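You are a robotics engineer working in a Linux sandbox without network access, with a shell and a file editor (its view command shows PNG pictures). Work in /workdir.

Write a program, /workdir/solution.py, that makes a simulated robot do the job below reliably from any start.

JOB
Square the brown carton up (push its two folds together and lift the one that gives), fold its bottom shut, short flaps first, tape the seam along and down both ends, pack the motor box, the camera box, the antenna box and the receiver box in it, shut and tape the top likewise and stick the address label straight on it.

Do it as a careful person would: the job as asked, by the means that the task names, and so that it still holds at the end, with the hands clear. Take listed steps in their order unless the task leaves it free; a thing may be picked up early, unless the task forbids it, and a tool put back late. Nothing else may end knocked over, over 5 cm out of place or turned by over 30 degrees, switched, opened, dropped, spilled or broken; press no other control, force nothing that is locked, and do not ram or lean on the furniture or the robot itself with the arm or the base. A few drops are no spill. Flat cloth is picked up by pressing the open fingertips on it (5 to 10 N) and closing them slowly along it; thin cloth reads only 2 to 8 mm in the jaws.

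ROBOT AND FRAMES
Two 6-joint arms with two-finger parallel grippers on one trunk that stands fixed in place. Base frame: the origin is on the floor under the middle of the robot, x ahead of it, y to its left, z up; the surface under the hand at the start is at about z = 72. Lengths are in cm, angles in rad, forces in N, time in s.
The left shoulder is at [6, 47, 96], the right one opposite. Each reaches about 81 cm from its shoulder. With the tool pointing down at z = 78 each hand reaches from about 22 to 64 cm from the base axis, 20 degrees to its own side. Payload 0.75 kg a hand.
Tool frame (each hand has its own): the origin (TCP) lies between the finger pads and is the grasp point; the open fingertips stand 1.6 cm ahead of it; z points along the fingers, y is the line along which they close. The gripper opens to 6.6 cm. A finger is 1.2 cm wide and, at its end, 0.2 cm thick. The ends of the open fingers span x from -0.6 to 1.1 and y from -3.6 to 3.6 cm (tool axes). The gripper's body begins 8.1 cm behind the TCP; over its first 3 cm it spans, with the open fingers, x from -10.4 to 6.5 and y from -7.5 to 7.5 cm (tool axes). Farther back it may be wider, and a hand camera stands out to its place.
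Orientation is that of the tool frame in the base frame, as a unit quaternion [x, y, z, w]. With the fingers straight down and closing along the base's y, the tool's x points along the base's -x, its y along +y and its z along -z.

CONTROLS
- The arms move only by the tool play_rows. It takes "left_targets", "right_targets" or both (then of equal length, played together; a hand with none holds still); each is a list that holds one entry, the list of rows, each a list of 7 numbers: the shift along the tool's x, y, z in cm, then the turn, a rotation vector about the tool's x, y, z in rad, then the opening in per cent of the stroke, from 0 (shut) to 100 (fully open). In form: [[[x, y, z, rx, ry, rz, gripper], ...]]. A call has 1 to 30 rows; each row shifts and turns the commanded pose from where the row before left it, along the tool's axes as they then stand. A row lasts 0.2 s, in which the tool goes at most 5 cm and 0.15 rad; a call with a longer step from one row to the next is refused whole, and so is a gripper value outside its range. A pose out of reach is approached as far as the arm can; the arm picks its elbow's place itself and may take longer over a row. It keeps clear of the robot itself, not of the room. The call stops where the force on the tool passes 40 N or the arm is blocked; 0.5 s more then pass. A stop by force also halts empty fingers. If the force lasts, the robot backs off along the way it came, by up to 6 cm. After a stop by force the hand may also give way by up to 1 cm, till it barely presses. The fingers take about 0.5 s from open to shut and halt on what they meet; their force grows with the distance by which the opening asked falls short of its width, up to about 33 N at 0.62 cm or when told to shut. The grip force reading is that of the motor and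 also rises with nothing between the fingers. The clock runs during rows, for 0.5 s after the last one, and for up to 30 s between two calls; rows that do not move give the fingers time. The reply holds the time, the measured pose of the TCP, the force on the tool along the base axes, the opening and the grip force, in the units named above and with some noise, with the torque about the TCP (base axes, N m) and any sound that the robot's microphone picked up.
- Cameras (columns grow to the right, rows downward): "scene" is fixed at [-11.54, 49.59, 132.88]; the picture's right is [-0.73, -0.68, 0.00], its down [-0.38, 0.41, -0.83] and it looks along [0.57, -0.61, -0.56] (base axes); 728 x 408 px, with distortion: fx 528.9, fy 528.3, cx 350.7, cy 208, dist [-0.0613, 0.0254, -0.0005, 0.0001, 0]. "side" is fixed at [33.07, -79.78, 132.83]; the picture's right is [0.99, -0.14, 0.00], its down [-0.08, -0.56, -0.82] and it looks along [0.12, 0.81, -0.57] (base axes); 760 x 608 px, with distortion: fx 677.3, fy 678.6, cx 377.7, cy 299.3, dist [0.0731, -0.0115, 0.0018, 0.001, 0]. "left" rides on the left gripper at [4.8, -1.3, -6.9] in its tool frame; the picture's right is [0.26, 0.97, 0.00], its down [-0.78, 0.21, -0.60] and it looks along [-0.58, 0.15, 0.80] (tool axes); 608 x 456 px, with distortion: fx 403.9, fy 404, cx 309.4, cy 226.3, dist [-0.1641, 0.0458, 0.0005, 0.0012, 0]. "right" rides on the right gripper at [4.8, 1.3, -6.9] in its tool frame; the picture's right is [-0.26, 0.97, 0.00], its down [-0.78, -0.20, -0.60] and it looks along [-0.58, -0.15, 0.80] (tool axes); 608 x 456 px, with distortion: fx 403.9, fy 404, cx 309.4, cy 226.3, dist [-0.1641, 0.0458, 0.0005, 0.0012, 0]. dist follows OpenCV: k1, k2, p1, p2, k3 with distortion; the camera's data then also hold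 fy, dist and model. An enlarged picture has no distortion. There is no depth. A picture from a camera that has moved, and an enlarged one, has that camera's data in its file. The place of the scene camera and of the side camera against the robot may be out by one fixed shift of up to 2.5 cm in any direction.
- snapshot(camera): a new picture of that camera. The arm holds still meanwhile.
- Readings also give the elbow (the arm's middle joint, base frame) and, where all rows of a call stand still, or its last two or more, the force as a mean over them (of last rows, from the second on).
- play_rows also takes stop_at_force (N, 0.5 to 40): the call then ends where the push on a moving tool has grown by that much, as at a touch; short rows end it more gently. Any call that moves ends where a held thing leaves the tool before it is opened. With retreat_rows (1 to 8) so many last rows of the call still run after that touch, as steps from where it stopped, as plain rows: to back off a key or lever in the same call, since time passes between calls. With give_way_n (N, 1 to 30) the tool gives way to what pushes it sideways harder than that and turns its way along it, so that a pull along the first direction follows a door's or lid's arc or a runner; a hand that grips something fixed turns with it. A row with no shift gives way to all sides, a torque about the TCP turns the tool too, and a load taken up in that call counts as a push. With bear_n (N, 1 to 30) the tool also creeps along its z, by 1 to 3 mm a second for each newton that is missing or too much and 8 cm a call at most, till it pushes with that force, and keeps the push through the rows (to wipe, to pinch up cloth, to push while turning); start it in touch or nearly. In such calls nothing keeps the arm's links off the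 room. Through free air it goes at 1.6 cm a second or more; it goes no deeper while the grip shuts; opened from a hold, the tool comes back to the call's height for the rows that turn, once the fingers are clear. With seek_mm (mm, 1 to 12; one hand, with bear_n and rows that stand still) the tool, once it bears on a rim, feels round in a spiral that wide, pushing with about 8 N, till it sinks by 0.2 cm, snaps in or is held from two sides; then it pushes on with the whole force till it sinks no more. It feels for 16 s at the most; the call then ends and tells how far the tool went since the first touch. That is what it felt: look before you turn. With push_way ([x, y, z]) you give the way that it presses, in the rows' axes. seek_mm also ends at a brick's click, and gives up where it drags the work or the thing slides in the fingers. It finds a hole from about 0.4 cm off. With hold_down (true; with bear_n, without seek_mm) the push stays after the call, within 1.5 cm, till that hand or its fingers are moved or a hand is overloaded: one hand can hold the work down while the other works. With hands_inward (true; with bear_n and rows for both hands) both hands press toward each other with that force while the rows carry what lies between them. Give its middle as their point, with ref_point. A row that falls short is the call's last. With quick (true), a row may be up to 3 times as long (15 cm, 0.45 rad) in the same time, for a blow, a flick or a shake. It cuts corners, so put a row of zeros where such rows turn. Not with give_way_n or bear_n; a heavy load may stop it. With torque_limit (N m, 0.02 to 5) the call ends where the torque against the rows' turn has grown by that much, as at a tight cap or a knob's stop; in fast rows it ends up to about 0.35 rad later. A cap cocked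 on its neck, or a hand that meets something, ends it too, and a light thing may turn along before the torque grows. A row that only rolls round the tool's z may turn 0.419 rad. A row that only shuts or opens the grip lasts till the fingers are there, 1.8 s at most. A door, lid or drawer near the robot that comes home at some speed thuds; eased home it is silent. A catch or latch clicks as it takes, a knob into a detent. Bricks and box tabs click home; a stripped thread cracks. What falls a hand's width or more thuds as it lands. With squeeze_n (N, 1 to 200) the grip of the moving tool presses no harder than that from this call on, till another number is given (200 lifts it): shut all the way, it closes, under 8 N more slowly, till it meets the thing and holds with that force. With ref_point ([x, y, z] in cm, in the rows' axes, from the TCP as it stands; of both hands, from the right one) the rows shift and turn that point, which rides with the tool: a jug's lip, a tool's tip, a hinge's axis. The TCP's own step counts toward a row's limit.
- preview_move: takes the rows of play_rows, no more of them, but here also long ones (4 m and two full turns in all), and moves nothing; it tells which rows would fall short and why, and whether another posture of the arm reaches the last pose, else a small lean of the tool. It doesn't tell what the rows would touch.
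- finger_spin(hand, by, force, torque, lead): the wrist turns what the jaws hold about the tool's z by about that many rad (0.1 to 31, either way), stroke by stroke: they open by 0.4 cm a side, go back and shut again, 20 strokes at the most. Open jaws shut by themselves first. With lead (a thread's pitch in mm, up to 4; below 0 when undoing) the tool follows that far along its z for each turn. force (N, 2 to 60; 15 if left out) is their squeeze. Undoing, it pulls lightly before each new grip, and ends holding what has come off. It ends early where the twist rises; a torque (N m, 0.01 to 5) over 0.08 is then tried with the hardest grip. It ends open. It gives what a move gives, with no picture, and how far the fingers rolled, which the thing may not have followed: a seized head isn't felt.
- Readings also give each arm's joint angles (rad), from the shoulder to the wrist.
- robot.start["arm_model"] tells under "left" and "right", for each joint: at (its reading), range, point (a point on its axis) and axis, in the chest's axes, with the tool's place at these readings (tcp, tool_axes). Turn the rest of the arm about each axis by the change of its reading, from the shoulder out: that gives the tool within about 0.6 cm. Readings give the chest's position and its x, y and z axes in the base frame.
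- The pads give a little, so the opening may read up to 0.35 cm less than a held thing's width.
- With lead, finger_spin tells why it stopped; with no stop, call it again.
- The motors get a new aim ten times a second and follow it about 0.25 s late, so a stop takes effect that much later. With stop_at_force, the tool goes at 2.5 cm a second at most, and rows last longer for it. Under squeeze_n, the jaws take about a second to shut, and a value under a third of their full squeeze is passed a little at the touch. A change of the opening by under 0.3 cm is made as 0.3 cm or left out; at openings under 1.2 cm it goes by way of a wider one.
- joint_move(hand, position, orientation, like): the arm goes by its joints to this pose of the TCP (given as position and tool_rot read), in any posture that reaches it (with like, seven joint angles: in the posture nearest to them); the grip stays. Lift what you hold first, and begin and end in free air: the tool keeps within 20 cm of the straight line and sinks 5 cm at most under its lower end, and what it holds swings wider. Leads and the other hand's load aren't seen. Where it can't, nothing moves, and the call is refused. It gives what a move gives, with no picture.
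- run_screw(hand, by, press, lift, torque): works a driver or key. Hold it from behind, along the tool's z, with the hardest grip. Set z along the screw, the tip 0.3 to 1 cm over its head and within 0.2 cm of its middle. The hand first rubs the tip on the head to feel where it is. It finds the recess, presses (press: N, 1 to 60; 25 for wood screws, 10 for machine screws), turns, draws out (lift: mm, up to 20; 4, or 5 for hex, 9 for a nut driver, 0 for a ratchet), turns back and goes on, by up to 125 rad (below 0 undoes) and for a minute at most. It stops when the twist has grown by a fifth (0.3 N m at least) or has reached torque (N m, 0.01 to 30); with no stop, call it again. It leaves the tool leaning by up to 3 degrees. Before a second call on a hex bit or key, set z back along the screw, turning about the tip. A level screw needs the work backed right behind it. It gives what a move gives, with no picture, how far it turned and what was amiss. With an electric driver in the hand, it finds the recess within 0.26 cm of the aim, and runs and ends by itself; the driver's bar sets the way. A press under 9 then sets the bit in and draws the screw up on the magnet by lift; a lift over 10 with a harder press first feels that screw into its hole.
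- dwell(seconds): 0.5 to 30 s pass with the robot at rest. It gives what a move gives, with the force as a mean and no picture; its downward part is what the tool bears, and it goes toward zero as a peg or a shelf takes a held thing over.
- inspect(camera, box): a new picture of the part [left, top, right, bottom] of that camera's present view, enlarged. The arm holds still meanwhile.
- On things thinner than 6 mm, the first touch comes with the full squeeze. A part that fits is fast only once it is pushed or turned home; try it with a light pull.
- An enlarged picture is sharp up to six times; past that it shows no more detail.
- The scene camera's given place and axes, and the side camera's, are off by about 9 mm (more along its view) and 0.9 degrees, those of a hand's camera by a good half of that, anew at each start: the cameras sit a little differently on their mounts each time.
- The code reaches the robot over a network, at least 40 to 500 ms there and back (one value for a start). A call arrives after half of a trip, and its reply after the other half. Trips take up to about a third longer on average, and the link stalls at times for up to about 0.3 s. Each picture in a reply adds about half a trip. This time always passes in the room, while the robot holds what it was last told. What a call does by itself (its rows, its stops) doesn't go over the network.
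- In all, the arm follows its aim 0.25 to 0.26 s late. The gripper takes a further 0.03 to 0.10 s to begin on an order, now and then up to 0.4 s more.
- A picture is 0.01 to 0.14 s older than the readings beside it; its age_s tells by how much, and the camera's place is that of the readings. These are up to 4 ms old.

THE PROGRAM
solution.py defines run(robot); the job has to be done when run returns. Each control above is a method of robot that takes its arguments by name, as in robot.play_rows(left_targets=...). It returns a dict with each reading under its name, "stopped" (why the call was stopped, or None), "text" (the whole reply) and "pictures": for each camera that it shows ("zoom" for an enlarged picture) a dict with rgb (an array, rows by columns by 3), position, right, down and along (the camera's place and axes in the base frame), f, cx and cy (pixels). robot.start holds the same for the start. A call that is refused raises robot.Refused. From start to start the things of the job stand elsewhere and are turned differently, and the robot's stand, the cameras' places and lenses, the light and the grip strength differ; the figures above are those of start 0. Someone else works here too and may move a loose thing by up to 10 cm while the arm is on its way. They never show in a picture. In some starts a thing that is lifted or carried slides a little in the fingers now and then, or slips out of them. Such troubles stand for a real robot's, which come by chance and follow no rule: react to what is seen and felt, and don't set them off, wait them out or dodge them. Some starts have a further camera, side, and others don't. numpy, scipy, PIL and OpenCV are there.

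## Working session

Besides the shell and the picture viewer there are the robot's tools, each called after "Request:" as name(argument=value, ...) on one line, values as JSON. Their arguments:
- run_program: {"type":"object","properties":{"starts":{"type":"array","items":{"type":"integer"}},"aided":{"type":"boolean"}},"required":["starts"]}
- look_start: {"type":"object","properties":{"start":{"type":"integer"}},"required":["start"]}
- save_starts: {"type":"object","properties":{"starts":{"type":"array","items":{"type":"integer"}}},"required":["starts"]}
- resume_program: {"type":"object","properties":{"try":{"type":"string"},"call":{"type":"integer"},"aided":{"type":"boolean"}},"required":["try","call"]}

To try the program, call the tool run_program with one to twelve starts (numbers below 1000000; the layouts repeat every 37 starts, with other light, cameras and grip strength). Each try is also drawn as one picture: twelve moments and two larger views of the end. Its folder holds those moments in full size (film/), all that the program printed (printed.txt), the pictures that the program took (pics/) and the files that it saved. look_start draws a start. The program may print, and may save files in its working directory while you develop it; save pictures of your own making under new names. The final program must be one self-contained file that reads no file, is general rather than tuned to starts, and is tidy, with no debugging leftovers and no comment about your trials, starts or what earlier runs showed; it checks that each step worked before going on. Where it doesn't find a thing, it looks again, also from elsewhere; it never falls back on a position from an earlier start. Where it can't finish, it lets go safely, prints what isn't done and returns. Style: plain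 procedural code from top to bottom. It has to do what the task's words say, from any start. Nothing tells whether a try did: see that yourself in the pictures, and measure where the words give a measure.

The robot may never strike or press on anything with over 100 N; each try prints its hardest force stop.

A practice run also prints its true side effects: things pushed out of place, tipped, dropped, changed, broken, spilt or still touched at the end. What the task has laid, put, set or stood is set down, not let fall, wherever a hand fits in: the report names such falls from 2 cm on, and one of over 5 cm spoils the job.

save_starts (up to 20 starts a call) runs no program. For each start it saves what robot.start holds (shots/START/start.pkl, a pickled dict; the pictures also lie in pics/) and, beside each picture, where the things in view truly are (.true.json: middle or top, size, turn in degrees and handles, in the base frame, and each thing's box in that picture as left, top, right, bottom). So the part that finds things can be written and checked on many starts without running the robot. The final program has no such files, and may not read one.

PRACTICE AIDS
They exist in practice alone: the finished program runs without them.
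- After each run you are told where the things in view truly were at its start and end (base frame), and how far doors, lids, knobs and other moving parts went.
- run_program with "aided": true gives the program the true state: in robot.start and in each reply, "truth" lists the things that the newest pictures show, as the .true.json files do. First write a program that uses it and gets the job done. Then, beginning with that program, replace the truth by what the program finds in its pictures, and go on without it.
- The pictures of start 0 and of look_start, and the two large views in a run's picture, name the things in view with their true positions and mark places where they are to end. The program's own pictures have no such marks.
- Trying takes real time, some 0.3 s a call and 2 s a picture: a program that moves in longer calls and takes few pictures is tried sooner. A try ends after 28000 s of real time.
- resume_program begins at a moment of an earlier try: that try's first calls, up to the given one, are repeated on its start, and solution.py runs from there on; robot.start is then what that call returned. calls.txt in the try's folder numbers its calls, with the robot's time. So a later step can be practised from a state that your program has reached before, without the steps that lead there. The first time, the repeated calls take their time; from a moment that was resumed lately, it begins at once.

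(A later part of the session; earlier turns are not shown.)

```bash
cd /workdir && cat src/2_sight.py src/3_things.py
```

```text
# ---------------------------------------------------------------- pictures

LENS = {hand: vec(4.76, 1.26 * SIDE[hand], -8.52) for hand in HANDS}
GAZE = {hand: unit(vec(-0.58, -0.15 * SIDE[hand], 0.8)) for hand in HANDS}


def picture(hand):
    """A picture of a hand's camera without distortion, with the readings that belong to it."""
    shot = LINK["robot"].snapshot(camera=hand)["pictures"][hand]
    lens = np.array([[shot["f"], 0, shot["cx"]], [0, shot.get("fy", shot["f"]), shot["cy"]], [0, 0, 1]])
    rgb = cv2.undistort(shot["rgb"], lens, np.asarray(shot.get("dist", np.zeros(5)), float))
    axes = Rotation.from_matrix(np.column_stack([shot["right"], shot["down"], shot["along"]])).as_matrix()
    view = dict(hand=hand, rgb=rgb, lens=lens, read=(read_joints(hand), np.asarray(shot["position"], float), axes),
                arms={arm: (read_joints(arm), width(arm)) for arm in HANDS})
    place(view, ARM[hand]["offset"], ARM[hand]["mount"])
    hide_arms(view, 14 if "white" in ARM[hand] else 30)
    return view


def hide_arms(view, margin):
    parts = [body(hand, q + ARM[hand]["offset"], opening) for hand, (q, opening) in view["arms"].items()]
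    own = HANDS.index(view["hand"])
    view["hidden"] = cover(view, parts[own][:2] + parts[own][7:], margin) | cover(view, parts[1 - own], margin // 2)


def place(view, offset, mount):
    """Work out where the camera truly was, given the joints' offsets and the error of its mount."""
    q, eye, axes = view["read"]
    read_tip, read_tool = forward(view["hand"], q)
    tip, tool = forward(view["hand"], q + offset)
    view["eye"] = tip + tool @ (read_tool.T @ (eye - read_tip) + mount[:3])
    view["axes"] = tool @ read_tool.T @ axes @ cv2.Rodrigues(mount[3:])[0]


def project(view, points):
    seen = (points - view["eye"]) @ view["axes"]
    return (seen / np.maximum(seen[..., 2:], 0.5)) @ view["lens"][:2].T


def rays(view, pixels):
    return np.column_stack([pixels, np.ones(len(pixels))]) @ np.linalg.inv(view["lens"]).T @ view["axes"].T


def cover(view, shapes, margin=0, scale=1.0):
    """A mask of the pixels that convex sets of points cover."""
    mask = np.zeros([round(side * scale) for side in view["rgb"].shape[:2]], np.uint8)
    for points in shapes:
        points = points[(points - view["eye"]) @ view["axes"][:, 2] > 0.5]
        if len(points) > 2:
            pixels = np.clip((project(view, points) + 0.5) * scale - 0.5, -4000, 4000)
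            cv2.fillConvexPoly(mask, cv2.convexHull(np.round(pixels * 8).astype(np.int32)), 1, shift=3)
    return cv2.dilate(mask, np.ones((2 * margin + 1,) * 2, np.uint8)) > 0 if margin else mask > 0


# ---------------------------------------------------------------- calibration

def landmarks(view):
    grey = cv2.resize(cv2.cvtColor(view["rgb"], cv2.COLOR_RGB2GRAY), None, fx=2, fy=2, interpolation=cv2.INTER_CUBIC)
    mask = cv2.resize((~view["hidden"]).astype(np.uint8), grey.shape[::-1], interpolation=cv2.INTER_NEAREST)
    marks, looks = cv2.SIFT_create(1500, contrastThreshold=0.02).detectAndCompute(grey, mask)
    if len(marks) < 2:
        return np.zeros((0, 3)), None
    pixels = (np.array([mark.pt for mark in marks]) - 0.75) / 2
    return rays(view, pixels) @ view["axes"], looks


def crossing(eyes0, rays0, eyes1, rays1):
    """Where pairs of rays come nearest, and by what angle they miss each other."""
    rays0, rays1 = (r / np.linalg.norm(r, axis=1, keepdims=True) for r in (rays0, rays1))
    base, normal = eyes1 - eyes0, np.cross(rays0, rays1)
    square = (normal**2).sum(1) + 1e-9
    depth = (np.cross(base, rays1) * normal).sum(1) / square
    spread = np.sqrt((np.cross(base, rays0)**2).sum(1) + (np.cross(base, rays1)**2).sum(1))
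    return eyes0 + rays0 * depth[:, None], (base * normal).sum(1) / spread


def pair_landmarks(views):
    """Rows of (first view, second view, ray in the first, ray in the second) for landmarks seen twice."""
    marks, pairs = [landmarks(view) for view in views], []
    for i, j in itertools.combinations(range(len(views)), 2):
        if marks[i][1] is None or marks[j][1] is None or norm(views[i]["eye"] - views[j]["eye"]) < 3:
            continue
        alike = np.array([(a.queryIdx, a.trainIdx) for a, b in cv2.BFMatcher().knnMatch(marks[i][1], marks[j][1], k=2)
                          if a.distance < 0.72 * b.distance], int).reshape(-1, 2)
        first, second = marks[i][0][alike[:, 0]], marks[j][0][alike[:, 1]]
        points, miss = crossing(views[i]["eye"], first @ views[i]["axes"].T, views[j]["eye"], second @ views[j]["axes"].T)
        likely = (np.abs(miss) < 0.14) & (np.abs(points[:, 2] - TABLE - 10) < 35) & (points[:, 0] > 10)
        if likely.sum() >= 10:
            first, second = first[likely], second[likely]
            fits = cv2.findEssentialMat(first[:, :2], second[:, :2], np.eye(3), cv2.RANSAC, 0.999, 0.003)[1]
            if fits is not None and fits.sum() >= 10:
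                kept = np.flatnonzero(fits)
                pairs += [(i, j, *first[k], *second[k]) for k in kept[::1 + len(kept) // 120]]
    return np.array(pairs).reshape(-1, 8)


def calibrate(views):
    """Find the joints' offsets and the cameras' mount errors that make all views agree.

    Returns the landmarks' places, or None where the pictures do not settle it.
    """
    pairs = pair_landmarks(views)
    if len(pairs) < 150:
        return None
    i, j = pairs[:, :2].astype(int).T
    usual = np.tile(np.r_[np.radians([0.7, 0.7, 0.9, 2.5, 2.5, 2.5]), [0.5] * 3, [0.009] * 3], 2)

    def cross(x):
        for view in views:
            errors = (x * usual).reshape(2, 2, 6)[HANDS.index(view["hand"])]
            place(view, *errors)
        eyes, axes = (np.array([view[key] for view in views]) for key in ("eye", "axes"))
        return crossing(eyes[i], np.einsum("nij,nj->ni", axes[i], pairs[:, 2:5]), eyes[j], np.einsum("nij,nj->ni", axes[j], pairs[:, 5:]))

    x = np.zeros(24)
    for noise in (0.05, 0.02, 0.008, 0.004, 0.002, 0.0015):
        def misfit(x):
            miss = cross(x)[1] / noise
            return np.r_[np.sign(miss) * np.sqrt(np.log1p(miss**2)), x]
        x = least_squares(misfit, x, method="lm", max_nfev=150).x
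    points, miss = cross(x)
    good = np.abs(miss) < 0.003
    if good.mean() < 0.6:
        return None
    for hand, (offset, mount) in zip(HANDS, (x * usual).reshape(2, 2, 6)):
        ARM[hand]["q"] = ARM[hand]["q"] + offset - ARM[hand]["offset"]
        ARM[hand].update(offset=offset, mount=mount)
    for view in views:
        hide_arms(view, 14)
    for hand in HANDS:
        shades = np.vstack([shade(view)[~view["hidden"][::2, ::2]] for view in views if view["hand"] == hand])
        ARM[hand]["white"] = np.median(shades[(shades[:, 2] > 70) & (np.hypot(*shades.T[:2]) < 0.25)], axis=0)
    return points[good]


# ---------------------------------------------------------------- matching shapes to colours

# hue, its spread either way (degrees) and the least strength, in the plane of log(red/green) and log(blue/green)
COLOURS = dict(brown=(-55, 16, 0.23), orange=(-57, 22, 0.3), red=(-4, 20, 0.17), yellow=(-81, 14, 0.28),
               green=(-147, 26, 0.13), blue=(130, 30, 0.28))


def shade(view):
    """A half-size picture of log(red/green), log(blue/green) and brightness."""
    red, green, blue = cv2.split(cv2.resize(view["rgb"].astype(np.float32), None, fx=0.5, fy=0.5, interpolation=cv2.INTER_AREA) + 5)
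    return np.dstack([np.log(red / green), np.log(blue / green), (red + green + blue) / 3])


def filled(likeness):
    """A colour's map with the print and glare filled in that lie between its patches."""
    _, patches, stats, _ = cv2.connectedComponentsWithStats((likeness > 0.2).astype(np.uint8))
    mask = (patches > 0) & (stats[patches, cv2.CC_STAT_AREA] >= 5)
    count, groups = cv2.connectedComponents(cv2.dilate(mask.astype(np.uint8), np.ones((21, 21), np.uint8)))
    inside = np.full(likeness.shape, -1, np.float32)
    for group in range(1, count):
        cv2.fillConvexPoly(inside, cv2.convexHull(np.argwhere(mask & (groups == group))[:, ::-1].astype(np.int32)), 0.6)
    return np.maximum(likeness, inside)


def tint(view, colour):
    """From -1 to 1, how much each pixel of the half-size picture has a colour; 0 where an arm hides it."""
    if colour not in view:
        white = ARM[view["hand"]]["white"]
        a, b, light = np.moveaxis(shade(view) - white * (1, 1, 0), -1, 0)
        strength = np.hypot(a, b)
        if colour.endswith(" box"):
            likeness = filled(tint(view, colour[:-4]))
        elif colour in COLOURS:
            hue, spread, least = COLOURS[colour]
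            off = np.abs(wrap(np.degrees(np.arctan2(b, a)) - hue))
            likeness = np.minimum.reduce([(spread - off) / 5, (strength / least - 1) * 3, (light - 16) / 5])
        elif colour == "white":
            likeness = np.minimum((light / white[2] - 0.85) * 5, (0.19 - strength) * 15)
        else:
            likeness = np.minimum((0.68 - light / white[2]) * 8, (0.4 - strength) * 10)
        view[colour] = (np.clip(likeness, -1, 1) * ~view["hidden"][::2, ::2]).astype(np.float32)
    return view[colour]


def agreement(views, layers):
    """The sum of the tints under coloured shapes, listed from front to back, and the number of pixels that show."""
    total = count = 0
    for view in views:
        free = ~view["hidden"][::2, ::2]
        for colour, shapes in layers:
            mask = cover(view, shapes, scale=0.5) & free
            total, count, free = total + tint(view, colour)[mask].sum(), count + np.count_nonzero(mask), free & ~mask
    return total, count


def fit(views, model, guesses, steps, bonus=0.0):
    """The values for which a model's shapes best cover their colours, and their mean tint there.

    The bonus makes up for print and glare, which leave parts of a thing without its colour.
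    """
    guesses, steps = np.atleast_2d(guesses).astype(float), np.diag(steps)
    views = [view for view in views if agreement([view], model(*guesses[0]))[1] > 40]

    def misfit(x):
        total, count = agreement(views, model(*x @ steps))
        return -total - bonus * count

    def improve(x, size):
        simplex = x + np.vstack([0 * x, size * np.eye(len(x))])
        return minimize(misfit, x, method="Nelder-Mead", options=dict(initial_simplex=simplex, xatol=0.04, fatol=np.inf, maxfev=250)).x

    best = min((improve(x, 1) for x in guesses @ np.linalg.inv(steps)), key=misfit)
    best = improve(improve(best, -0.6), 0.25) @ steps
    total, count = agreement(views, model(*best))
    return best, total / (count + 100)


def in_view(views, parts):
    """Whether the pictures between them show most of the corners of some blocks."""
    points = np.vstack([corners(part) for part in parts])
    shown = np.zeros(len(points), bool)
    for view in views:
        columns, rows = np.clip(project(view, points) + 1, 0, np.add(view["hidden"].shape[::-1], 1)).astype(int).T
        shown |= ~np.pad(view["hidden"], 1, constant_values=True)[rows, columns]
    return shown.mean() >= 0.7


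def spot(views, height, patches, middle, radius, yaws):
    """Search the plane at a height for a pattern of coloured rectangles (colour, x, y, length, width, weight).

    Returns x, y and yaw of the best place within a radius of the middle.
    """
    cell, rim = 0.5, int(max(np.hypot(abs(x) + length / 2, abs(y) + wide / 2) for _, x, y, length, wide, _ in patches) * 2) + 1
    line = np.arange(-int(radius / cell) - rim, int(radius / cell) + rim + 1) * cell
    ground = np.stack(np.meshgrid(middle[0] + line, middle[1] + line, [height], indexing="ij"), -1)[:, :, 0]
    pixels = [((project(view, ground) - 0.5) / 2).astype(np.float32) for view in views]
    maps = {}
    for colour in {patch[0] for patch in patches}:
        layers = [cv2.remap(tint(view, colour), where, None, cv2.INTER_LINEAR) for view, where in zip(views, pixels)]
        maps[colour] = sum(layers) / (sum(np.abs(layer) for layer in layers) + 0.5)
    near = np.stack(np.meshgrid(*[np.arange(-rim, rim + 1) * cell] * 2, indexing="ij"), -1)
    outside = np.hypot(*np.meshgrid(line, line)) > radius
    found = []
    for yaw in yaws:
        local, score = near @ turn(Z, yaw)[:2, :2], 0
        for colour, x, y, length, wide, weight in patches:
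            inside = (np.abs(local - (x, y)) < (length / 2, wide / 2)).all(-1).astype(np.float32)
            score = score + weight * cv2.filter2D(maps[colour], -1, inside / inside.sum())
        i, j = np.unravel_index(np.argmax(score - 99 * outside), outside.shape)
        found.append((score[i, j], *ground[i, j, :2], yaw))
    return np.array(max(found)[1:])


# ---------------------------------------------------------------- the things

BOXES = {"motor box": ("blue box", (5.2, 5.2, 4.0)), "camera box": ("yellow box", (5.6, 4.4, 3.6)),
         "antenna box": ("green box", (9.2, 3.8, 2.8)), "receiver box": ("red box", (6.6, 4.4, 2.4))}
LENGTH, BREADTH, HEIGHT, CARD = 22.74, 15.66, 10.1, 0.36
SHORT_FLAP, LONG_FLAP = 6.84, 7.6
LABEL_HEIGHT, GUN_HEIGHT = 79.5, 74.9
CIRCLE = np.array([heading(angle) for angle in range(0, 360, 20)])


def placed(x, y, z, yaw, parts):
    """Blocks given as (middle, size) in a thing's own axes, put in the base frame."""
    axes = turn(Z, yaw)
    return [block(vec(x, y, z) + axes @ middle, axes, size) for middle, size in parts]


def find_box(name, views, middle, radius):
    """Look for a box within a radius of a point on the surface that it stands on."""
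    colour, size = BOXES[name]

    def parts(x, y, yaw):
        return placed(x, y, middle[2], yaw, [(Z * size[2] / 2, size)])

    guess = spot(views, middle[2] + size[2] - 0.5, [(colour, 0, 0, *size[:2], 1), (colour, 0, 0, size[0] + 5, size[1] + 5, -1)],
                 middle, radius, range(0, 180, 10))
    guesses = [guess + (0, 0, more) for more in (0, 45, 90, 135)]
    found, quality = fit(views, lambda *x: [(colour, [corners(part) for part in parts(*x)])], guesses, (0.6, 0.6, 10), 0.3)
    if quality < 0.2 or not in_view(views, parts(*found)):
        return False
    WORLD[name], JOB[name] = parts(*found), (vec(*found[:2], middle[2]), found[2])
    return True


def flat_carton(x, y, yaw):
    return placed(x, y, TABLE, yaw, [((0, 0, 0.45), (36.3, HEIGHT, 0.9)), ((-3.7, 0, 0.2), (28.9, HEIGHT + 2 * SHORT_FLAP, 0.4)),
                                     ((-7.4, 0, 0.2), (21.5, HEIGHT + 2 * LONG_FLAP, 0.4)),
                                     ((7.4, 0, 1.1), (21.5, HEIGHT + 2 * LONG_FLAP, 0.4))])


def find_flat_carton(views, middle, radius):
    guess = spot(views, TABLE + 0.7, [("brown", 0, 0, 36, 25, 1), ("brown", 0, 0, 42, 31, -0.5)], middle, radius, range(-160, -19, 5))
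    found, quality = fit(views, lambda *x: [("brown", [corners(part) for part in flat_carton(*x)])], guess, (1, 1, 3))
    if quality < 0.75 or not in_view(views, flat_carton(*found)):
        return False
    WORLD["carton"], JOB["flat carton"] = flat_carton(*found), (vec(*found[:2], TABLE), found[2])
    return True


def carton_frame(carton):
    """The middle of the carton and its axes: along the seam, across it, and toward the flaps that are worked on."""
    u, place = heading(carton["yaw"]), vec(carton["x"], carton["y"], TABLE)
    if carton["lying"]:
        return place + BREADTH / 2 * (cos(carton["shear"]) * u + sin(carton["shear"]) * Z), np.column_stack([u, Z, np.cross(u, Z)])
    return place + Z * (HEIGHT / 2 + (0.45 if carton["under"] else LONG_FLAP)), turn(Z, carton["yaw"])


def carton_faces(carton):
    """The walls and flaps as quadrangles; a flap's angle is 0 in line with its wall and 90 when shut."""
    slant = heading(carton["shear"]) * BREADTH / 2
    folds = [X * LENGTH / 2 * a + slant * b for a, b in ((-1, -1), (1, -1), (1, 1), (-1, 1), (-1, -1))]
    faces = []
    for a, b, (depth, angle) in zip(folds, folds[1:], [(LONG_FLAP, carton["long"]), (SHORT_FLAP, carton["short"])] * 2):
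        along = unit(b - a)
        inward = vec(-along[1], along[0], 0)
        faces.append([a - Z * HEIGHT / 2, b - Z * HEIGHT / 2, b + Z * HEIGHT / 2, a + Z * HEIGHT / 2])
        for way, angle in ((Z, angle), (-Z, carton["under"])):
            hinge = way * (HEIGHT / 2 + 0.4 * max(sin(angle), 0))
            rim = hinge + depth * (way * cos(angle) + inward * sin(angle))
            faces.append([a + 0.5 * along + hinge, b - 0.5 * along + hinge, b - 0.5 * along + rim, a + 0.5 * along + rim])
    middle, axes = carton_frame(carton)
    return middle + np.array(faces) @ axes.T


def set_carton(**changes):
    """Note what is known of the carton, and keep the arms clear of it."""
    carton = JOB["carton"] = {**JOB.get("carton", {}), **changes}
    axes = turn(Z, carton["yaw"])
    local = carton_faces(carton).reshape(-1, 3) @ axes
    WORLD["carton"] = [block(axes @ (local.min(0) + local.max(0)) / 2, axes, np.ptp(local, axis=0))]


def find_carton(free, views, radius):
    """Fit the squared carton's place, and the angles named in `free`, to the pictures."""
    names = ("x", "y", "yaw", *free)
    guess, steps = vec(*[JOB["carton"][name] for name in names]), [1.5, 1.5, 5] + [12] * len(free)
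    around = [guess + np.pad((*heading(way)[:2] * radius * 0.6, yaw), (0, len(free))) for way in (0, 90, 180, 270) for yaw in (-30, 30)]
    for guesses in (guess, around):
        found, quality = fit(views, lambda *x: [("brown", carton_faces({**JOB["carton"], **dict(zip(names, x))}))], guesses, steps)
        if quality > 0.85:
            set_carton(**dict(zip(names, found)))
            return in_view(views, WORLD["carton"])
    return False


def find_label(views, middle, radius):
    """Look for the label on its feeder; its yaw points toward the feeder."""
    def parts(x, y, yaw):
        return placed(x, y, LABEL_HEIGHT, yaw, [((0, 0, 0), (9, 6, 0.05)), ((4.15, 0, -3.75), (10.9, 11.7, 7.5))])

    patches = [("white", 1.5, 0, 6, 6, 1.5), ("dark", 7.2, 0, 5, 11.5, 1), ("dark", 2, 4.5, 6, 2.6, 0.5), ("dark", 2, -4.5, 6, 2.6, 0.5)]
    guess = spot(views, LABEL_HEIGHT, patches, middle, radius, range(-50, 51, 5))
    found, quality = fit(views, lambda *x: [(colour, [corners(part)]) for colour, part in zip(("white", "dark"), parts(*x))],
                         guess, (0.6, 0.6, 4))
    if quality < 0.45 or not in_view(views, parts(*found)[:1]):
        return False
    WORLD["label"], WORLD["feeder"] = parts(*found)[:1], placed(*found[:2], LABEL_HEIGHT, found[2], [((3.8, 0, -3.75), (12, 11.8, 7.5))])
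    JOB["label"] = vec(*found[:2], LABEL_HEIGHT), found[2]
    return True


def gun_layers(origin, axes):
    """The tape gun's coloured parts, seen from the side of its red hub; its x runs from the handle to the roller."""
    def drum(radius, low, high):
        return origin + np.vstack([vec(3.85, 1, z) + radius * CIRCLE for z in (low, high)]) @ axes.T

    handle = corners(block(origin + axes @ vec(-8.55, -1.6, 0), axes, (12.6, 2.1, 3.4)))
    return [("red", [drum(3.55, 2.4, 2.5), handle]), ("orange", [drum(5.4, -2.4, 2.4)])]


def gun_parts(origin, axes):
    parts = [((-8.5, -1.6, 0), (12.8, 2.2, 3.6)), ((3.85, 1, 0), (10.7, 6, 5.8)), ((3.85, 1, 0), (6, 10.7, 5.8)), ((11.4, -3.2, 0), (8.6, 6.1, 5.8))]
    return [block(origin + axes @ middle, axes, size) for middle, size in parts]


def find_gun(views, middle, radius):
    patches = [("red", 3.85, 1, 5, 5, 1), ("red", -8.5, -1.6, 12, 2, 1), ("orange", 3.85, 1, 11, 11, 1.5), ("red", -8.5, -1.6, 14, 7, -1)]
    guess = spot(views, TABLE + 5, patches, middle, radius, range(-60, 61, 5))
    (x, y, yaw), quality = fit(views, lambda x, y, yaw: gun_layers(vec(x, y, GUN_HEIGHT), turn(Z, yaw)), guess, (0.6, 0.6, 3), 0.2)
    parts = gun_parts(vec(x, y, GUN_HEIGHT), turn(Z, yaw))
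    if quality < 0.4 or not in_view(views, parts[:2]):
        return False
    WORLD["gun"], JOB["gun"] = parts, (vec(x, y, GUN_HEIGHT), yaw)
    return True


def find_leaflet(points):
    """The tall leaflet at the back, as a block behind the leaning plane that holds the most landmarks."""
    points = np.array([point for point in points if point[0] > 55 and abs(point[1] + 15) < 45 and gap(point[None]) > 1.8]).reshape(-1, 3)
    planes = []
    for yaw in range(-40, 41, 2):
        depths = points @ turn(Z, yaw) @ turn(Y, 20) @ X
        planes += [(np.sum(np.abs(depths - depth) < 0.6), yaw, depth) for depth in depths[::10]]
    count, yaw, depth = max(planes, default=(0, 0, 0))
    if count < 40:
        return block((80, -15, TABLE), np.eye(3), (36, 70, 56))
    axes = turn(Z, yaw) @ turn(Y, 20)
    local = points @ axes
    left = np.percentile(local[np.abs(local[:, 0] - depth) < 0.6, 1], 95) + 3
    foot = (TABLE - depth * axes[2, 0]) / axes[2, 2]
    return block(axes @ vec(depth + 10, left - 23, foot + 13), axes, (20, 46, 32))
```

```bash
cd /workdir && cat src/4_find.py src/5_boxes.py src/6_square.py
```

```text
# ---------------------------------------------------------------- looking

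SIGHT = {hand: frame(vec(-0.43, -0.12 * SIDE[hand], 0.9), Y) for hand in HANDS}
SURVEY = {
    "left": [(0.78, 0.15, 1.3, 0.42, 1.1, 1.03), (0.77, 0.53, 0.82, 0.11, 1.68, 0.44), (0.65, 0.6, 1.08, 0.06, 1.23, -0.9),
             (0.86, 0.19, 1.18, -0.58, 1.79, -1.64), (0.99, 0.34, 1.65, -1.13, 1.08, -0.97), (0.91, 0.19, 1.77, -0.53, 0.74, -0.89),
             (-0.03, 0.02, 1.83, 0.98, 1.67, 0.28), (-0.45, 0.14, 2.23, 1.61, 1.62, 0.32)],
    "right": [(0.82, 0.2, 1.48, -0.1, 1.56, 1.27), (0.21, 0.03, 1.75, 0.89, 1.37, 1.0), (-0.14, 0.06, 1.6, 1.15, 1.26, 1.27),
              (-0.36, 0.51, 1.62, 1.42, 1.83, 0.97), (-0.44, 0.07, 1.52, 0.26, 2.0, -0.37), (0.16, 0.02, 2.07, 0.86, 1.04, -0.89),
              (0.74, 0.12, 1.47, -0.1, 1.21, -0.61), (0.64, 0.59, 0.84, 0.22, 1.54, -0.29)]}


def viewpoint(hand, point, far, around, used):
    """The nearest free posture from which a hand's camera sees a point, not close to the places used before."""
    options = []
    for slope, azimuth, roll in itertools.product((48, 60, 72), range(0, 360, 30), range(0, 360, 30)):
        eye = point + far * (cos(slope) * heading(azimuth) + sin(slope) * Z)
        tool = frame(point - eye, heading(roll + 15)) @ SIGHT[hand].T
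        q = inverse(hand, eye - tool @ LENS[hand], tool)
        if q is not None and ease(hand, q) > 0.2 and abs(q[3]) < 2 and all(norm(eye - other) > far / 2 for other in used):
            options.append((effort(q, ARM[hand]["q"]) + 0.01 * abs(slope - 60), eye, q))
    other_arm = cKDTree(np.vstack(body(OTHER[hand], around, OPEN)))
    for _, eye, q in sorted(options, key=lambda option: option[0]):
        line = np.linspace(point, eye, 12)
        if (room(hand, q, OPEN) > 3 and other_arm.query(np.vstack(body(hand, q, OPEN) + [line]))[0].min() > 5.5
                and gap(line[2:], ("carton", "gun")) > 1):
            return q, eye
    return None, None


def locate(name, find, hands, point, far):
    """Look at a point with some hands' cameras till `find` makes out the thing, each time from elsewhere and farther off."""
    used = []
    for more in (0, 6, 14, 20):
        postures = {hand: ARM[hand]["q"] if hand in hands or ARM[hand]["load"] is not None else REST for hand in HANDS}
        ready = []
        for hand in hands:
            q, eye = viewpoint(hand, point, far + more, postures[OTHER[hand]], used)
            if q is not None:
                postures[hand], ready, used = q, ready + [hand], used + [eye]
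        travel({hand: (q, OPEN) for hand, q in postures.items() if ARM[hand]["load"] is None})
        views = [picture(hand) for hand in ready]
        if views and find(views, 12 + more):
            return views
    raise Trouble(f"the {name} is not to be seen")


def look_round():
    """Calibrate the arms from pictures all round the table and find the things in them."""
    WORLD["unseen"] = [block((50, 0, TABLE), np.eye(3), (80, 200, 22)), block((80, 0, TABLE), np.eye(3), (36, 200, 56))]
    views = []
    for order in (1, -1):
        for postures in list(zip(*SURVEY.values()))[::order]:
            travel({hand: (np.array(q) - (0, 0.1 * (order < 0), 0, 0, 0, 0), OPEN) for hand, q in zip(HANDS, postures)})
            views += [picture(hand) for hand in HANDS]
        points = calibrate(views)
        if points is not None:
            break
    else:
        raise Trouble("the pictures do not show enough to calibrate the arms")
    searches = {"label": (find_label, "left", vec(55, 16, LABEL_HEIGHT), 22), "gun": (find_gun, "right", vec(50, -55, TABLE), 22),
                "flat carton": (find_flat_carton, "right", vec(44, -22, TABLE), 22)}
    searches.update({name: (partial(find_box, name), "left", vec(43, 12, TABLE), 32) for name in BOXES})
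    for name, (find, hand, middle, radius) in searches.items():
        if not find(views, middle, radius):
            locate(name, lambda views, _: find(views, middle, radius), [hand], middle, 42)
    del WORLD["unseen"]
    WORLD["leaflet"] = [find_leaflet(points)]


# ---------------------------------------------------------------- the boxes

PARKING = {"antenna box": (3.5, 4.8), "receiver box": (3.5, -4.8), "motor box": (13.5, 4.8), "camera box": (13.5, -4.8)}


def locate_box(name, hands):
    middle = JOB[name][0]
    hand = min(hands, key=lambda hand: norm(middle - shoulder(hand)) + 5 * SIDE[hand])
    return locate(name, lambda views, radius: find_box(name, views, middle, radius), [hand], middle + 2 * Z, 30)


def box_pose(place, tip, tool):
    """A pose given in the axes of a box that stands at a place (middle of its foot, yaw), put in the base frame."""
    middle, yaw = place
    return middle + turn(Z, yaw) @ tip, turn(Z, yaw) @ tool


def best_grasp(name, place):
    """The roomiest way to take a box from the table: (merit, hand, tip, tool, opening), in the axes of the box."""
    size = vec(*BOXES[name][1])
    options = []
    for across, skew, roll, tilt, slide, spare in itertools.product(
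            (X, -X, Y, -Y), (0, -18, 18), (0, -13, 13), (0, -20, 20, -35, 35, -48, 48), (0, -1, 1), (2.4, 1.3)):
        closing, along = turn(Z, skew) @ across, np.cross(across, Z)
        wide = abs(across @ size) / cos(skew) / cos(roll) + 2 * abs(sin(skew))
        if wide < 5.8:
            tool = turn(along, roll) @ frame(np.cross(closing, Z) * sin(tilt) - Z * cos(tilt), closing)
            opening = min(wide + spare, OPEN)
            tip = (Z * max(size[2] - 2.2, 0.95, 0.8 + opening / 2 * abs(sin(roll)))
                   + along * (slide * (abs(along @ size) / 2 - 1.4) + along @ tool[:, 2]))
            awkward = 0.01 * abs(tilt) + 0.25 * abs(slide) + 0.02 * abs(skew) + 0.04 * abs(roll)
            options.append((0.5 * (opening - wide) - awkward, tip, tool, opening))
    best = (-9.0, None, None, None, None)
    for (merit, tip, tool, opening), hand in itertools.product(sorted(options, key=lambda option: -option[0]), HANDS):
        if merit + 1.5 > best[0]:
            clear = clearance(hand, [above(*box_pose(place, tip, tool), rise) for rise in (0, 3, 6)], opening, (name, "carton"))
            if clear > 0.15:
                merit += min(clear, 1.5) - 0.1 * (box_pose(place, tip, tool)[1][:, 0] @ vec(1, 0, 1) > 0)
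                best = max(best, (merit, hand, tip, tool, opening), key=lambda option: option[0])
    return best


def best_push(name):
    """The push that brings a box to the best place for a grasp: (merit there, hand, tool, from, to)."""
    (middle, yaw), size = JOB[name], vec(*BOXES[name][1])
    points = middle + skin(size * (-0.5, -0.5, 0), size * (0.5, 0.5, 1)) @ turn(Z, yaw).T
    best = (-9.0, None, None, None, None)
    for way in map(heading, range(0, 360, 30)):
        if middle[0] + 6 * way[0] < min(middle[0], 38) or min(gap(points + k * way, (name, "table", "carton")) for k in (2, 4, 6)) < 0.8:
            continue
        rim = (size[:2] / 2 / (np.abs(way @ turn(Z, yaw))[:2] + 1e-6)).min()
        pushes = []
        for hand, tilt, azimuth, roll in itertools.product(HANDS, (10, 25, 38, 48), (-50, -25, 0, 25, 50), (0, 90, -90)):
            lean = bearing(middle - shoulder(hand)) + azimuth
            tool = frame(heading(lean) * sin(tilt) - Z * cos(tilt), heading(lean + 90 + roll))
            start = middle + Z - (rim + 1.5 + max(0, -way @ tool[:, 2]) * 1.5 * size[2]) * way
            poses = [above(start, tool, rise) for rise in (0, 3, 6)] + [(start + 4 * way, tool), (start + 7.5 * way, tool)]
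            clear = clearance(hand, poses, 0, (name, "carton"))
            if clear > 0.8 and clearance(hand, poses[:2], 0, ("carton",)) > 0.3:
                pushes.append((min(clear, 2) - 0.02 * tilt, hand, tool, start, start + 7.5 * way))
        if pushes:
            merit = best_grasp(name, (middle + 5 * way, yaw))[0] - 0.5 * (gap(points + 5 * way, set(WORLD) - {"carton"}) < 0.5)
            best = max(best, (merit, *max(pushes, key=lambda push: push[0])[1:]), key=lambda option: option[0])
    return best


def push_box(hand, tool, start, end):
    reach({hand: at(*above(start, tool, 6), 0)})
    go(hand, *above(start, tool, 1.5))
    settle(hand)
    move({hand: at(start)}, {hand: at(end)}, speed=1.2)
    move({hand: at(end + unit(start - end))}, {hand: at(*above(end + unit(start - end), tool, 6))})


def take_box(name, views, hand, tip, tool, opening):
    """Take a box by a grasp given in its axes and lift it clear."""
    size, (middle, yaw) = vec(*BOXES[name][1]), JOB[name]
    reach({hand: at(*above(*box_pose(JOB[name], tip, tool), 6), opening)})
    if not find_box(name, views + [picture(hand)], middle, 3) or norm(JOB[name][0] - middle) > 1.2:
        raise Trouble(f"the {name} is no longer where it was")
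    JOB[name] = JOB[name][0], yaw + wrap(JOB[name][1] - yaw, 90 if size[0] == size[1] else 180)
    grasp = box_pose(JOB[name], tip, tool)
    go(hand, *above(*grasp, 3))
    settle(hand)
    go(hand, *grasp, speed=1.2)
    grip(hand, 0, 4)
    check_hold(hand, name)
    ARM[hand]["load"] = (skin(size * (-0.5, -0.5, 0), size * (0.5, 0.5, 1)) - tip) @ tool
    del WORLD[name]
    go(hand, *above(*grasp, 6), speed=1.5)
    check_hold(hand, name)


def check_hold(hand, name):
    if width(hand) < 2:
        ARM[hand]["load"] = None
        raise Trouble(f"the {hand} hand does not hold the {name}")


def park_box(name):
    """Put a box on the robot's deck, out of the carton's way and in reach of the right hand."""
    for pushes in range(4):
        views = locate_box(name, HANDS)
        merit, hand, tip, tool, opening = best_grasp(name, JOB[name])
        better, *push = best_push(name) if merit < 1.6 and pushes < 3 else (merit,)
        if better < merit + 0.4:
            break
        push_box(*push)
    if hand is None:
        raise Trouble(f"no hand can get at the {name}")
    take_box(name, views, hand, tip, tool, opening)
    size, options = vec(*BOXES[name][1]), []
    for yaw in range(0, 360, 90 if size[0] == size[1] else 180):
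        place = vec(*PARKING[name], DECK), yaw
        poses = [above(*box_pose(place, tip, tool), rise) for rise in (0, 6)]
        if clearance(hand, poses, opening, ("deck",)) > 0.5:
            options.append((effort(inverse(hand, *poses[1]), ARM[hand]["q"]) + 3 * max(0, poses[1][1][0, 2]), yaw))
    JOB[name] = vec(*PARKING[name], DECK), min(options)[1]
    tip, tool = box_pose(JOB[name], tip, tool)
    reach({hand: at(tip + 6 * Z, tool)})
    go(hand, tip + 1.5 * Z)
    go(hand, tip - 0.1 * Z, speed=0.7)
    check_hold(hand, name)
    ARM[hand]["load"] = None
    grip(hand, opening)
    WORLD[name] = placed(*JOB[name][0], JOB[name][1], [(Z * size[2] / 2, size)])
    go(hand, *above(tip, tool, 6))


def park_boxes():
    while names := [name for name in BOXES if JOB[name][0][2] == TABLE]:
        park_box(max(names, key=lambda name: best_grasp(name, JOB[name])[0]))


# ---------------------------------------------------------------- squaring the carton up

PIVOT, SWING, FRONT_WALL = 11.0, 14.9, 7.6
OVERFOLD = 135


def locate_flat_carton():
    middle = JOB["flat carton"][0]
    locate("carton", lambda views, radius: find_flat_carton(views, middle, radius), HANDS, middle, 46)
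    middle, yaw = JOB["flat carton"]
    x, y, _ = middle - FRONT_WALL * heading(yaw)
    JOB["carton"] = dict(x=x, y=y, yaw=yaw, lying=True, shear=2, short=0, long=0, under=0)


def locate_carton(*free):
    """Look at the carton with both hands; returns its middle, u and v."""
    locate("carton", partial(find_carton, free), HANDS, carton_frame(JOB["carton"])[0], 42)
    return carton_frame(JOB["carton"])[0], heading(JOB["carton"]["yaw"]), heading(JOB["carton"]["yaw"] + 90)


def carton_foot():
    """The point of the table under the carton's lowest wall or its bottom, and u."""
    return vec(JOB["carton"]["x"], JOB["carton"]["y"], TABLE), heading(JOB["carton"]["yaw"])


def stop_pose(foot, u, back=0.0):
    """The left hand's shut fingertips at the left fold of the carton whose lower wall has its middle at `foot`."""
    return foot - (PIVOT + 0.2 + back) * u + 0.15 * Z, frame(u * sin(32) - Z * cos(32), -u)


def right_fold(foot, u, shear):
    return foot + (PIVOT + SWING * cos(shear)) * u + (CARD + SWING * sin(shear)) * Z


def lift_pose(foot, u, shear, back=0.0):
    """The right hand's fingertips side by side, their edges on the right fold."""
    return right_fold(foot, u, shear) + (0.4 + back) * u - 0.55 * Z, frame(-u * sin(24) - Z * cos(24), np.cross(u, Z))


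def astride_pose(foot, u, shear, back=0.0, down=0.7):
    """The right hand astride the right fold: one finger on the wall below it and the other on the wall above."""
    tool = frame(-u * sin(28) - Z * cos(28), -u)
    return right_fold(foot, u, shear) + back * u - down * Z + 1.8 * tool[:, 1], tool


def clamp_pose(hand, point, u, roll, tilt, back=0.0):
    """Fingertips on an end wall, on the line through a point; at roll 0 the hand's back camera is up, at 90 away from the robot."""
    s, rolled = SIDE[hand], turn(u, -roll)
    return point + s * (LENGTH / 2 + 0.2 + back) * u, frame(-s * u * cos(tilt) - rolled @ Z * sin(tilt), -s * rolled @ np.cross(Z, u))


def squaring_room(middle, yaw):
    """How much room the carton and the hands have to square it up at a place."""
    u = heading(yaw)
    foot = middle - FRONT_WALL * u
    folded = carton_faces(dict(x=foot[0], y=foot[1], yaw=yaw, lying=True, shear=OVERFOLD, short=0, long=0, under=0))
    edges = np.linspace(folded, np.roll(folded, 1, axis=1), 9).reshape(-1, 3)
    rooms = [gap(edges, ("table", "carton")),
             clearance("left", [stop_pose(foot, u, 1.5), stop_pose(foot, u, -1)], 0, ("carton",)),
             clearance("right", [lift_pose(foot, u, shear, 1.5) for shear in (2, 20, 50, 88)], 2.4, ("carton",)),
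             clearance("right", [astride_pose(foot, u, shear, 2) for shear in (25, 60, 100, OVERFOLD)], 3.6, ("carton",))]
    rooms += [clearance(hand, [clamp_pose(hand, foot + 9.3 * Z, u, 0, 10, back) for back in (0, 2.5)], OPEN, ("carton",)) for hand in HANDS]
    return min(rooms)


def pressing(hand, point, place):
    """The pose in which a hand's shut fingertips bear on a point of the flat carton when that lies at a place."""
    middle, yaw = place
    tip = middle + turn(Z, yaw) @ point
    outward = unit((tip - shoulder(hand)) * (1, 1, 0))
    lean = np.interp(norm(tip - shoulder(hand)), (57, 66), (0, 14))
    return tip, frame(outward * sin(lean) - Z * cos(lean), np.cross(Z, outward))


def drag(points, places):
    """Slide the flat carton through places; `points` tells for one or both hands where they bear on it."""
    poses = [{hand: pressing(hand, point, place) for hand, point in points.items()} for place in places]
    travel({hand: (inverse(hand, *above(*poses[0][hand], 5)) if hand in points else REST, 0) for hand in HANDS})
    move({hand: at(tip + 1.2 * Z) for hand, (tip, _) in poses[0].items()})
    settle(*points, within=0.4)
    stages = [{hand: at(tip, push=-5 * Z) for hand, (tip, _) in poses[0].items()}] * 2
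    for before, after in zip(poses, poses[1:]):
        stages.append({hand: at(tip, tool, push=3 * unit(tip - before[hand][0]) - 5 * Z) for hand, (tip, tool) in after.items()})
    move(*stages, speed=1.2)
    move({hand: at(push=NONE) for hand in points}, {hand: at(*above(*poses[-1][hand], 5)) for hand in points})


def place_flat_carton():
    """Slide the flat carton to where it lies across the robot with room all round."""
    goals = [(vec(x, y, TABLE), yaw) for x in (39.5, 37.5, 41.5) for y in range(-16, -35, -2) for yaw in (-90, -83, -97)]
    rooms = [min(squaring_room(*goal), 3) for goal in goals]
    for _ in range(6):
        locate_flat_carton()
        middle, yaw = JOB["flat carton"]
        merits = [clear - 0.04 * norm(place - middle) - 0.15 * abs(place[0] - 39.5) - 0.04 * abs(turned + 90)
                  for clear, (place, turned) in zip(rooms, goals)]
        goal, turned = goals[np.argmax(merits)]
        if abs(yaw + 90) < 13 and 35.5 < middle[0] < 46 and squaring_room(middle, yaw) > min(1.5, max(rooms) - 0.7):
            return
        places = [(middle + (goal - middle) * k, yaw + (turned - yaw) * k) for k in np.linspace(0, 1, 7)]
        ways = []
        for point in (vec(-15, v, 0.8) for v in (0, -4.5, 4.5, -9, 9)):
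            good = [tip[0] > 31 and clearance("left", [(tip, tool), above(tip, tool, 5)], 0, ("carton",)) > 1
                    for tip, tool in (pressing("left", point, place) for place in places)]
            ways.append(((good + [False]).index(False), point))
        count, point = max(ways, key=lambda way: way[0])
        if count >= 3:
            drag({"left": point, "right": vec(7, 0, 1.15)}, places[:count])
        else:
            toward = goal - middle if norm(goal - middle) > 3 else 4 * Y
            drag({"right": vec(1, 0, 1.15)}, [(middle + toward * k, yaw) for k in (0, 0.2, 1)])
    raise Trouble("the flat carton does not slide to where there is room")


def open_carton():
    """Push the two folds together and lift the right one till the walls stand upright; returns whether it gave.

    It gives only when the fingertips bear on the cut edge of the card, so their height is taken from a touch on the table.
    """
    foot, u = carton_foot()
    starts = {"left": stop_pose(foot, u, 0.9), "right": lift_pose(foot, u, 2, 1.3)}
    reach({hand: at(*above(*start, 7), opening) for (hand, start), opening in zip(starts.items(), (0, 2.4))})
    move({hand: at(tip + 1.5 * Z) for hand, (tip, _) in starts.items()})
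    settle(*HANDS)
    move({hand: at(tip - 0.45 * Z) for hand, (tip, _) in starts.items()}, speed=0.6)
    stop, start = (tip + (pose(hand)[0] - tip) * Z for hand, (tip, _) in starts.items())
    rise = 0.16
    for _ in range(4):
        move({"left": at(stop + 0.05 * Z, push=NONE), "right": at(start + rise * Z, push=NONE)}, {"right": at(start + rise * Z - 0.7 * u)})
        settle("right", within=0.06)
        move({"right": at(start + rise * Z - 3 * u)}, {"left": at(push=3 * u), "right": at(push=-3 * u)}, speed=0.6)
        error = (pose("right")[0] - start)[2] - 0.24
        print('   nose',error)
        if abs(error) < 0.11:
            break
        rise -= 0.8 * error
    span = norm(pose("right")[0] - pose("left")[0])
    nose = pose("right")[0] - 0.6 * u - right_fold(foot, u, 2)

    def stages(shears, forces):
        tips = [right_fold(foot, u, shear) + nose for shear in shears]
        return [{"left": at(push=force * u), "right": at(tip, push=force * unit(stop - tip))} for tip, force in zip(tips, forces)]

    move(*stages((2, 6, 12, 18, 24, 32, 40), (10, 14, 15, 12, 9, 6, 4)), speed=0.7)
    gave = 1.1 < span - norm(pose("right")[0] - pose("left")[0]) < 3.6
    show('40'); spy(); angles(); print('  closer',span - norm(pose("right")[0] - pose("left")[0]))
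    if gave:
        move(*stages(range(48, 89, 8), [4] * 6), *stages(range(80, 23, -8), [1] * 8), speed=1.3)
    else:
        move(*stages((30, 15, 4), (3, 3, 1)), speed=1.3)
    move({hand: at(aim(hand)[0] + 2.5 * SIDE[hand] * u + Z, push=NONE) for hand in HANDS}); spy(); angles()
    return gave


def overfold_carton():
    """Fold the carton over the other way, so that it springs back to square."""
    foot, u = carton_foot()
    shear = min(JOB["carton"]["shear"], 85)
    reach({"left": at(*above(*stop_pose(foot, u, 1), 7), 0), "right": at(*above(*astride_pose(foot, u, shear, 2), 6), 3.6)})
    move({"left": at(stop_pose(foot, u, 0.7)[0] + 1.5 * Z), "right": at(*above(*astride_pose(foot, u, shear, 2), 1))})
    settle(*HANDS)
    foot = foot - 0.5 * u
    move({"left": at(*stop_pose(foot, u, 0.2), push=-2 * Z), "right": at(*astride_pose(foot, u, shear, 2))}, speed=0.7)
    move(*[{"left": at(push=3 * u - 2 * Z), "right": at(*astride_pose(foot, u, angle, -0.3), push=-4 * u - 2 * Z)}
           for angle in np.linspace(shear, 88, 8)], speed=1.1); show('88'); spy(); angles()
    move({"left": at(push=NONE), "right": at(*astride_pose(foot, u, 88, -0.3, 0.9), push=-2 * u - 10 * Z)}, speed=0.6)
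    shift("left", -8 * u + 14 * Z); show('press'); spy(); angles()
    over = [at(*astride_pose(foot, u, angle, np.interp(angle, (88, 120), (-0.3, 1)), 0.9), push=-np.interp(angle, (88, 120), (10, 6)) * Z)
            for angle in np.linspace(92, OVERFOLD, 10)]
    move(*[{"right": target} for target in over], speed=1.3); show('over'); spy(); angles()
    back = [at(*astride_pose(foot, u, angle, 1.4 + (OVERFOLD - angle) / 30, 0.8 - (OVERFOLD - angle) / 40), push=NONE)
            for angle in range(OVERFOLD - 5, 84, -10)]
    move(*[{"right": target} for target in back], {"right": at(back[-1][0] + 5 * u + 3 * Z)}, speed=1.5)


def square_up():
    open_carton()
    set_carton(shear=30)
    locate_carton("shear")
    checkpoint('opened')
    overfold_carton()
    set_carton(shear=85)
    locate_carton("shear")
```

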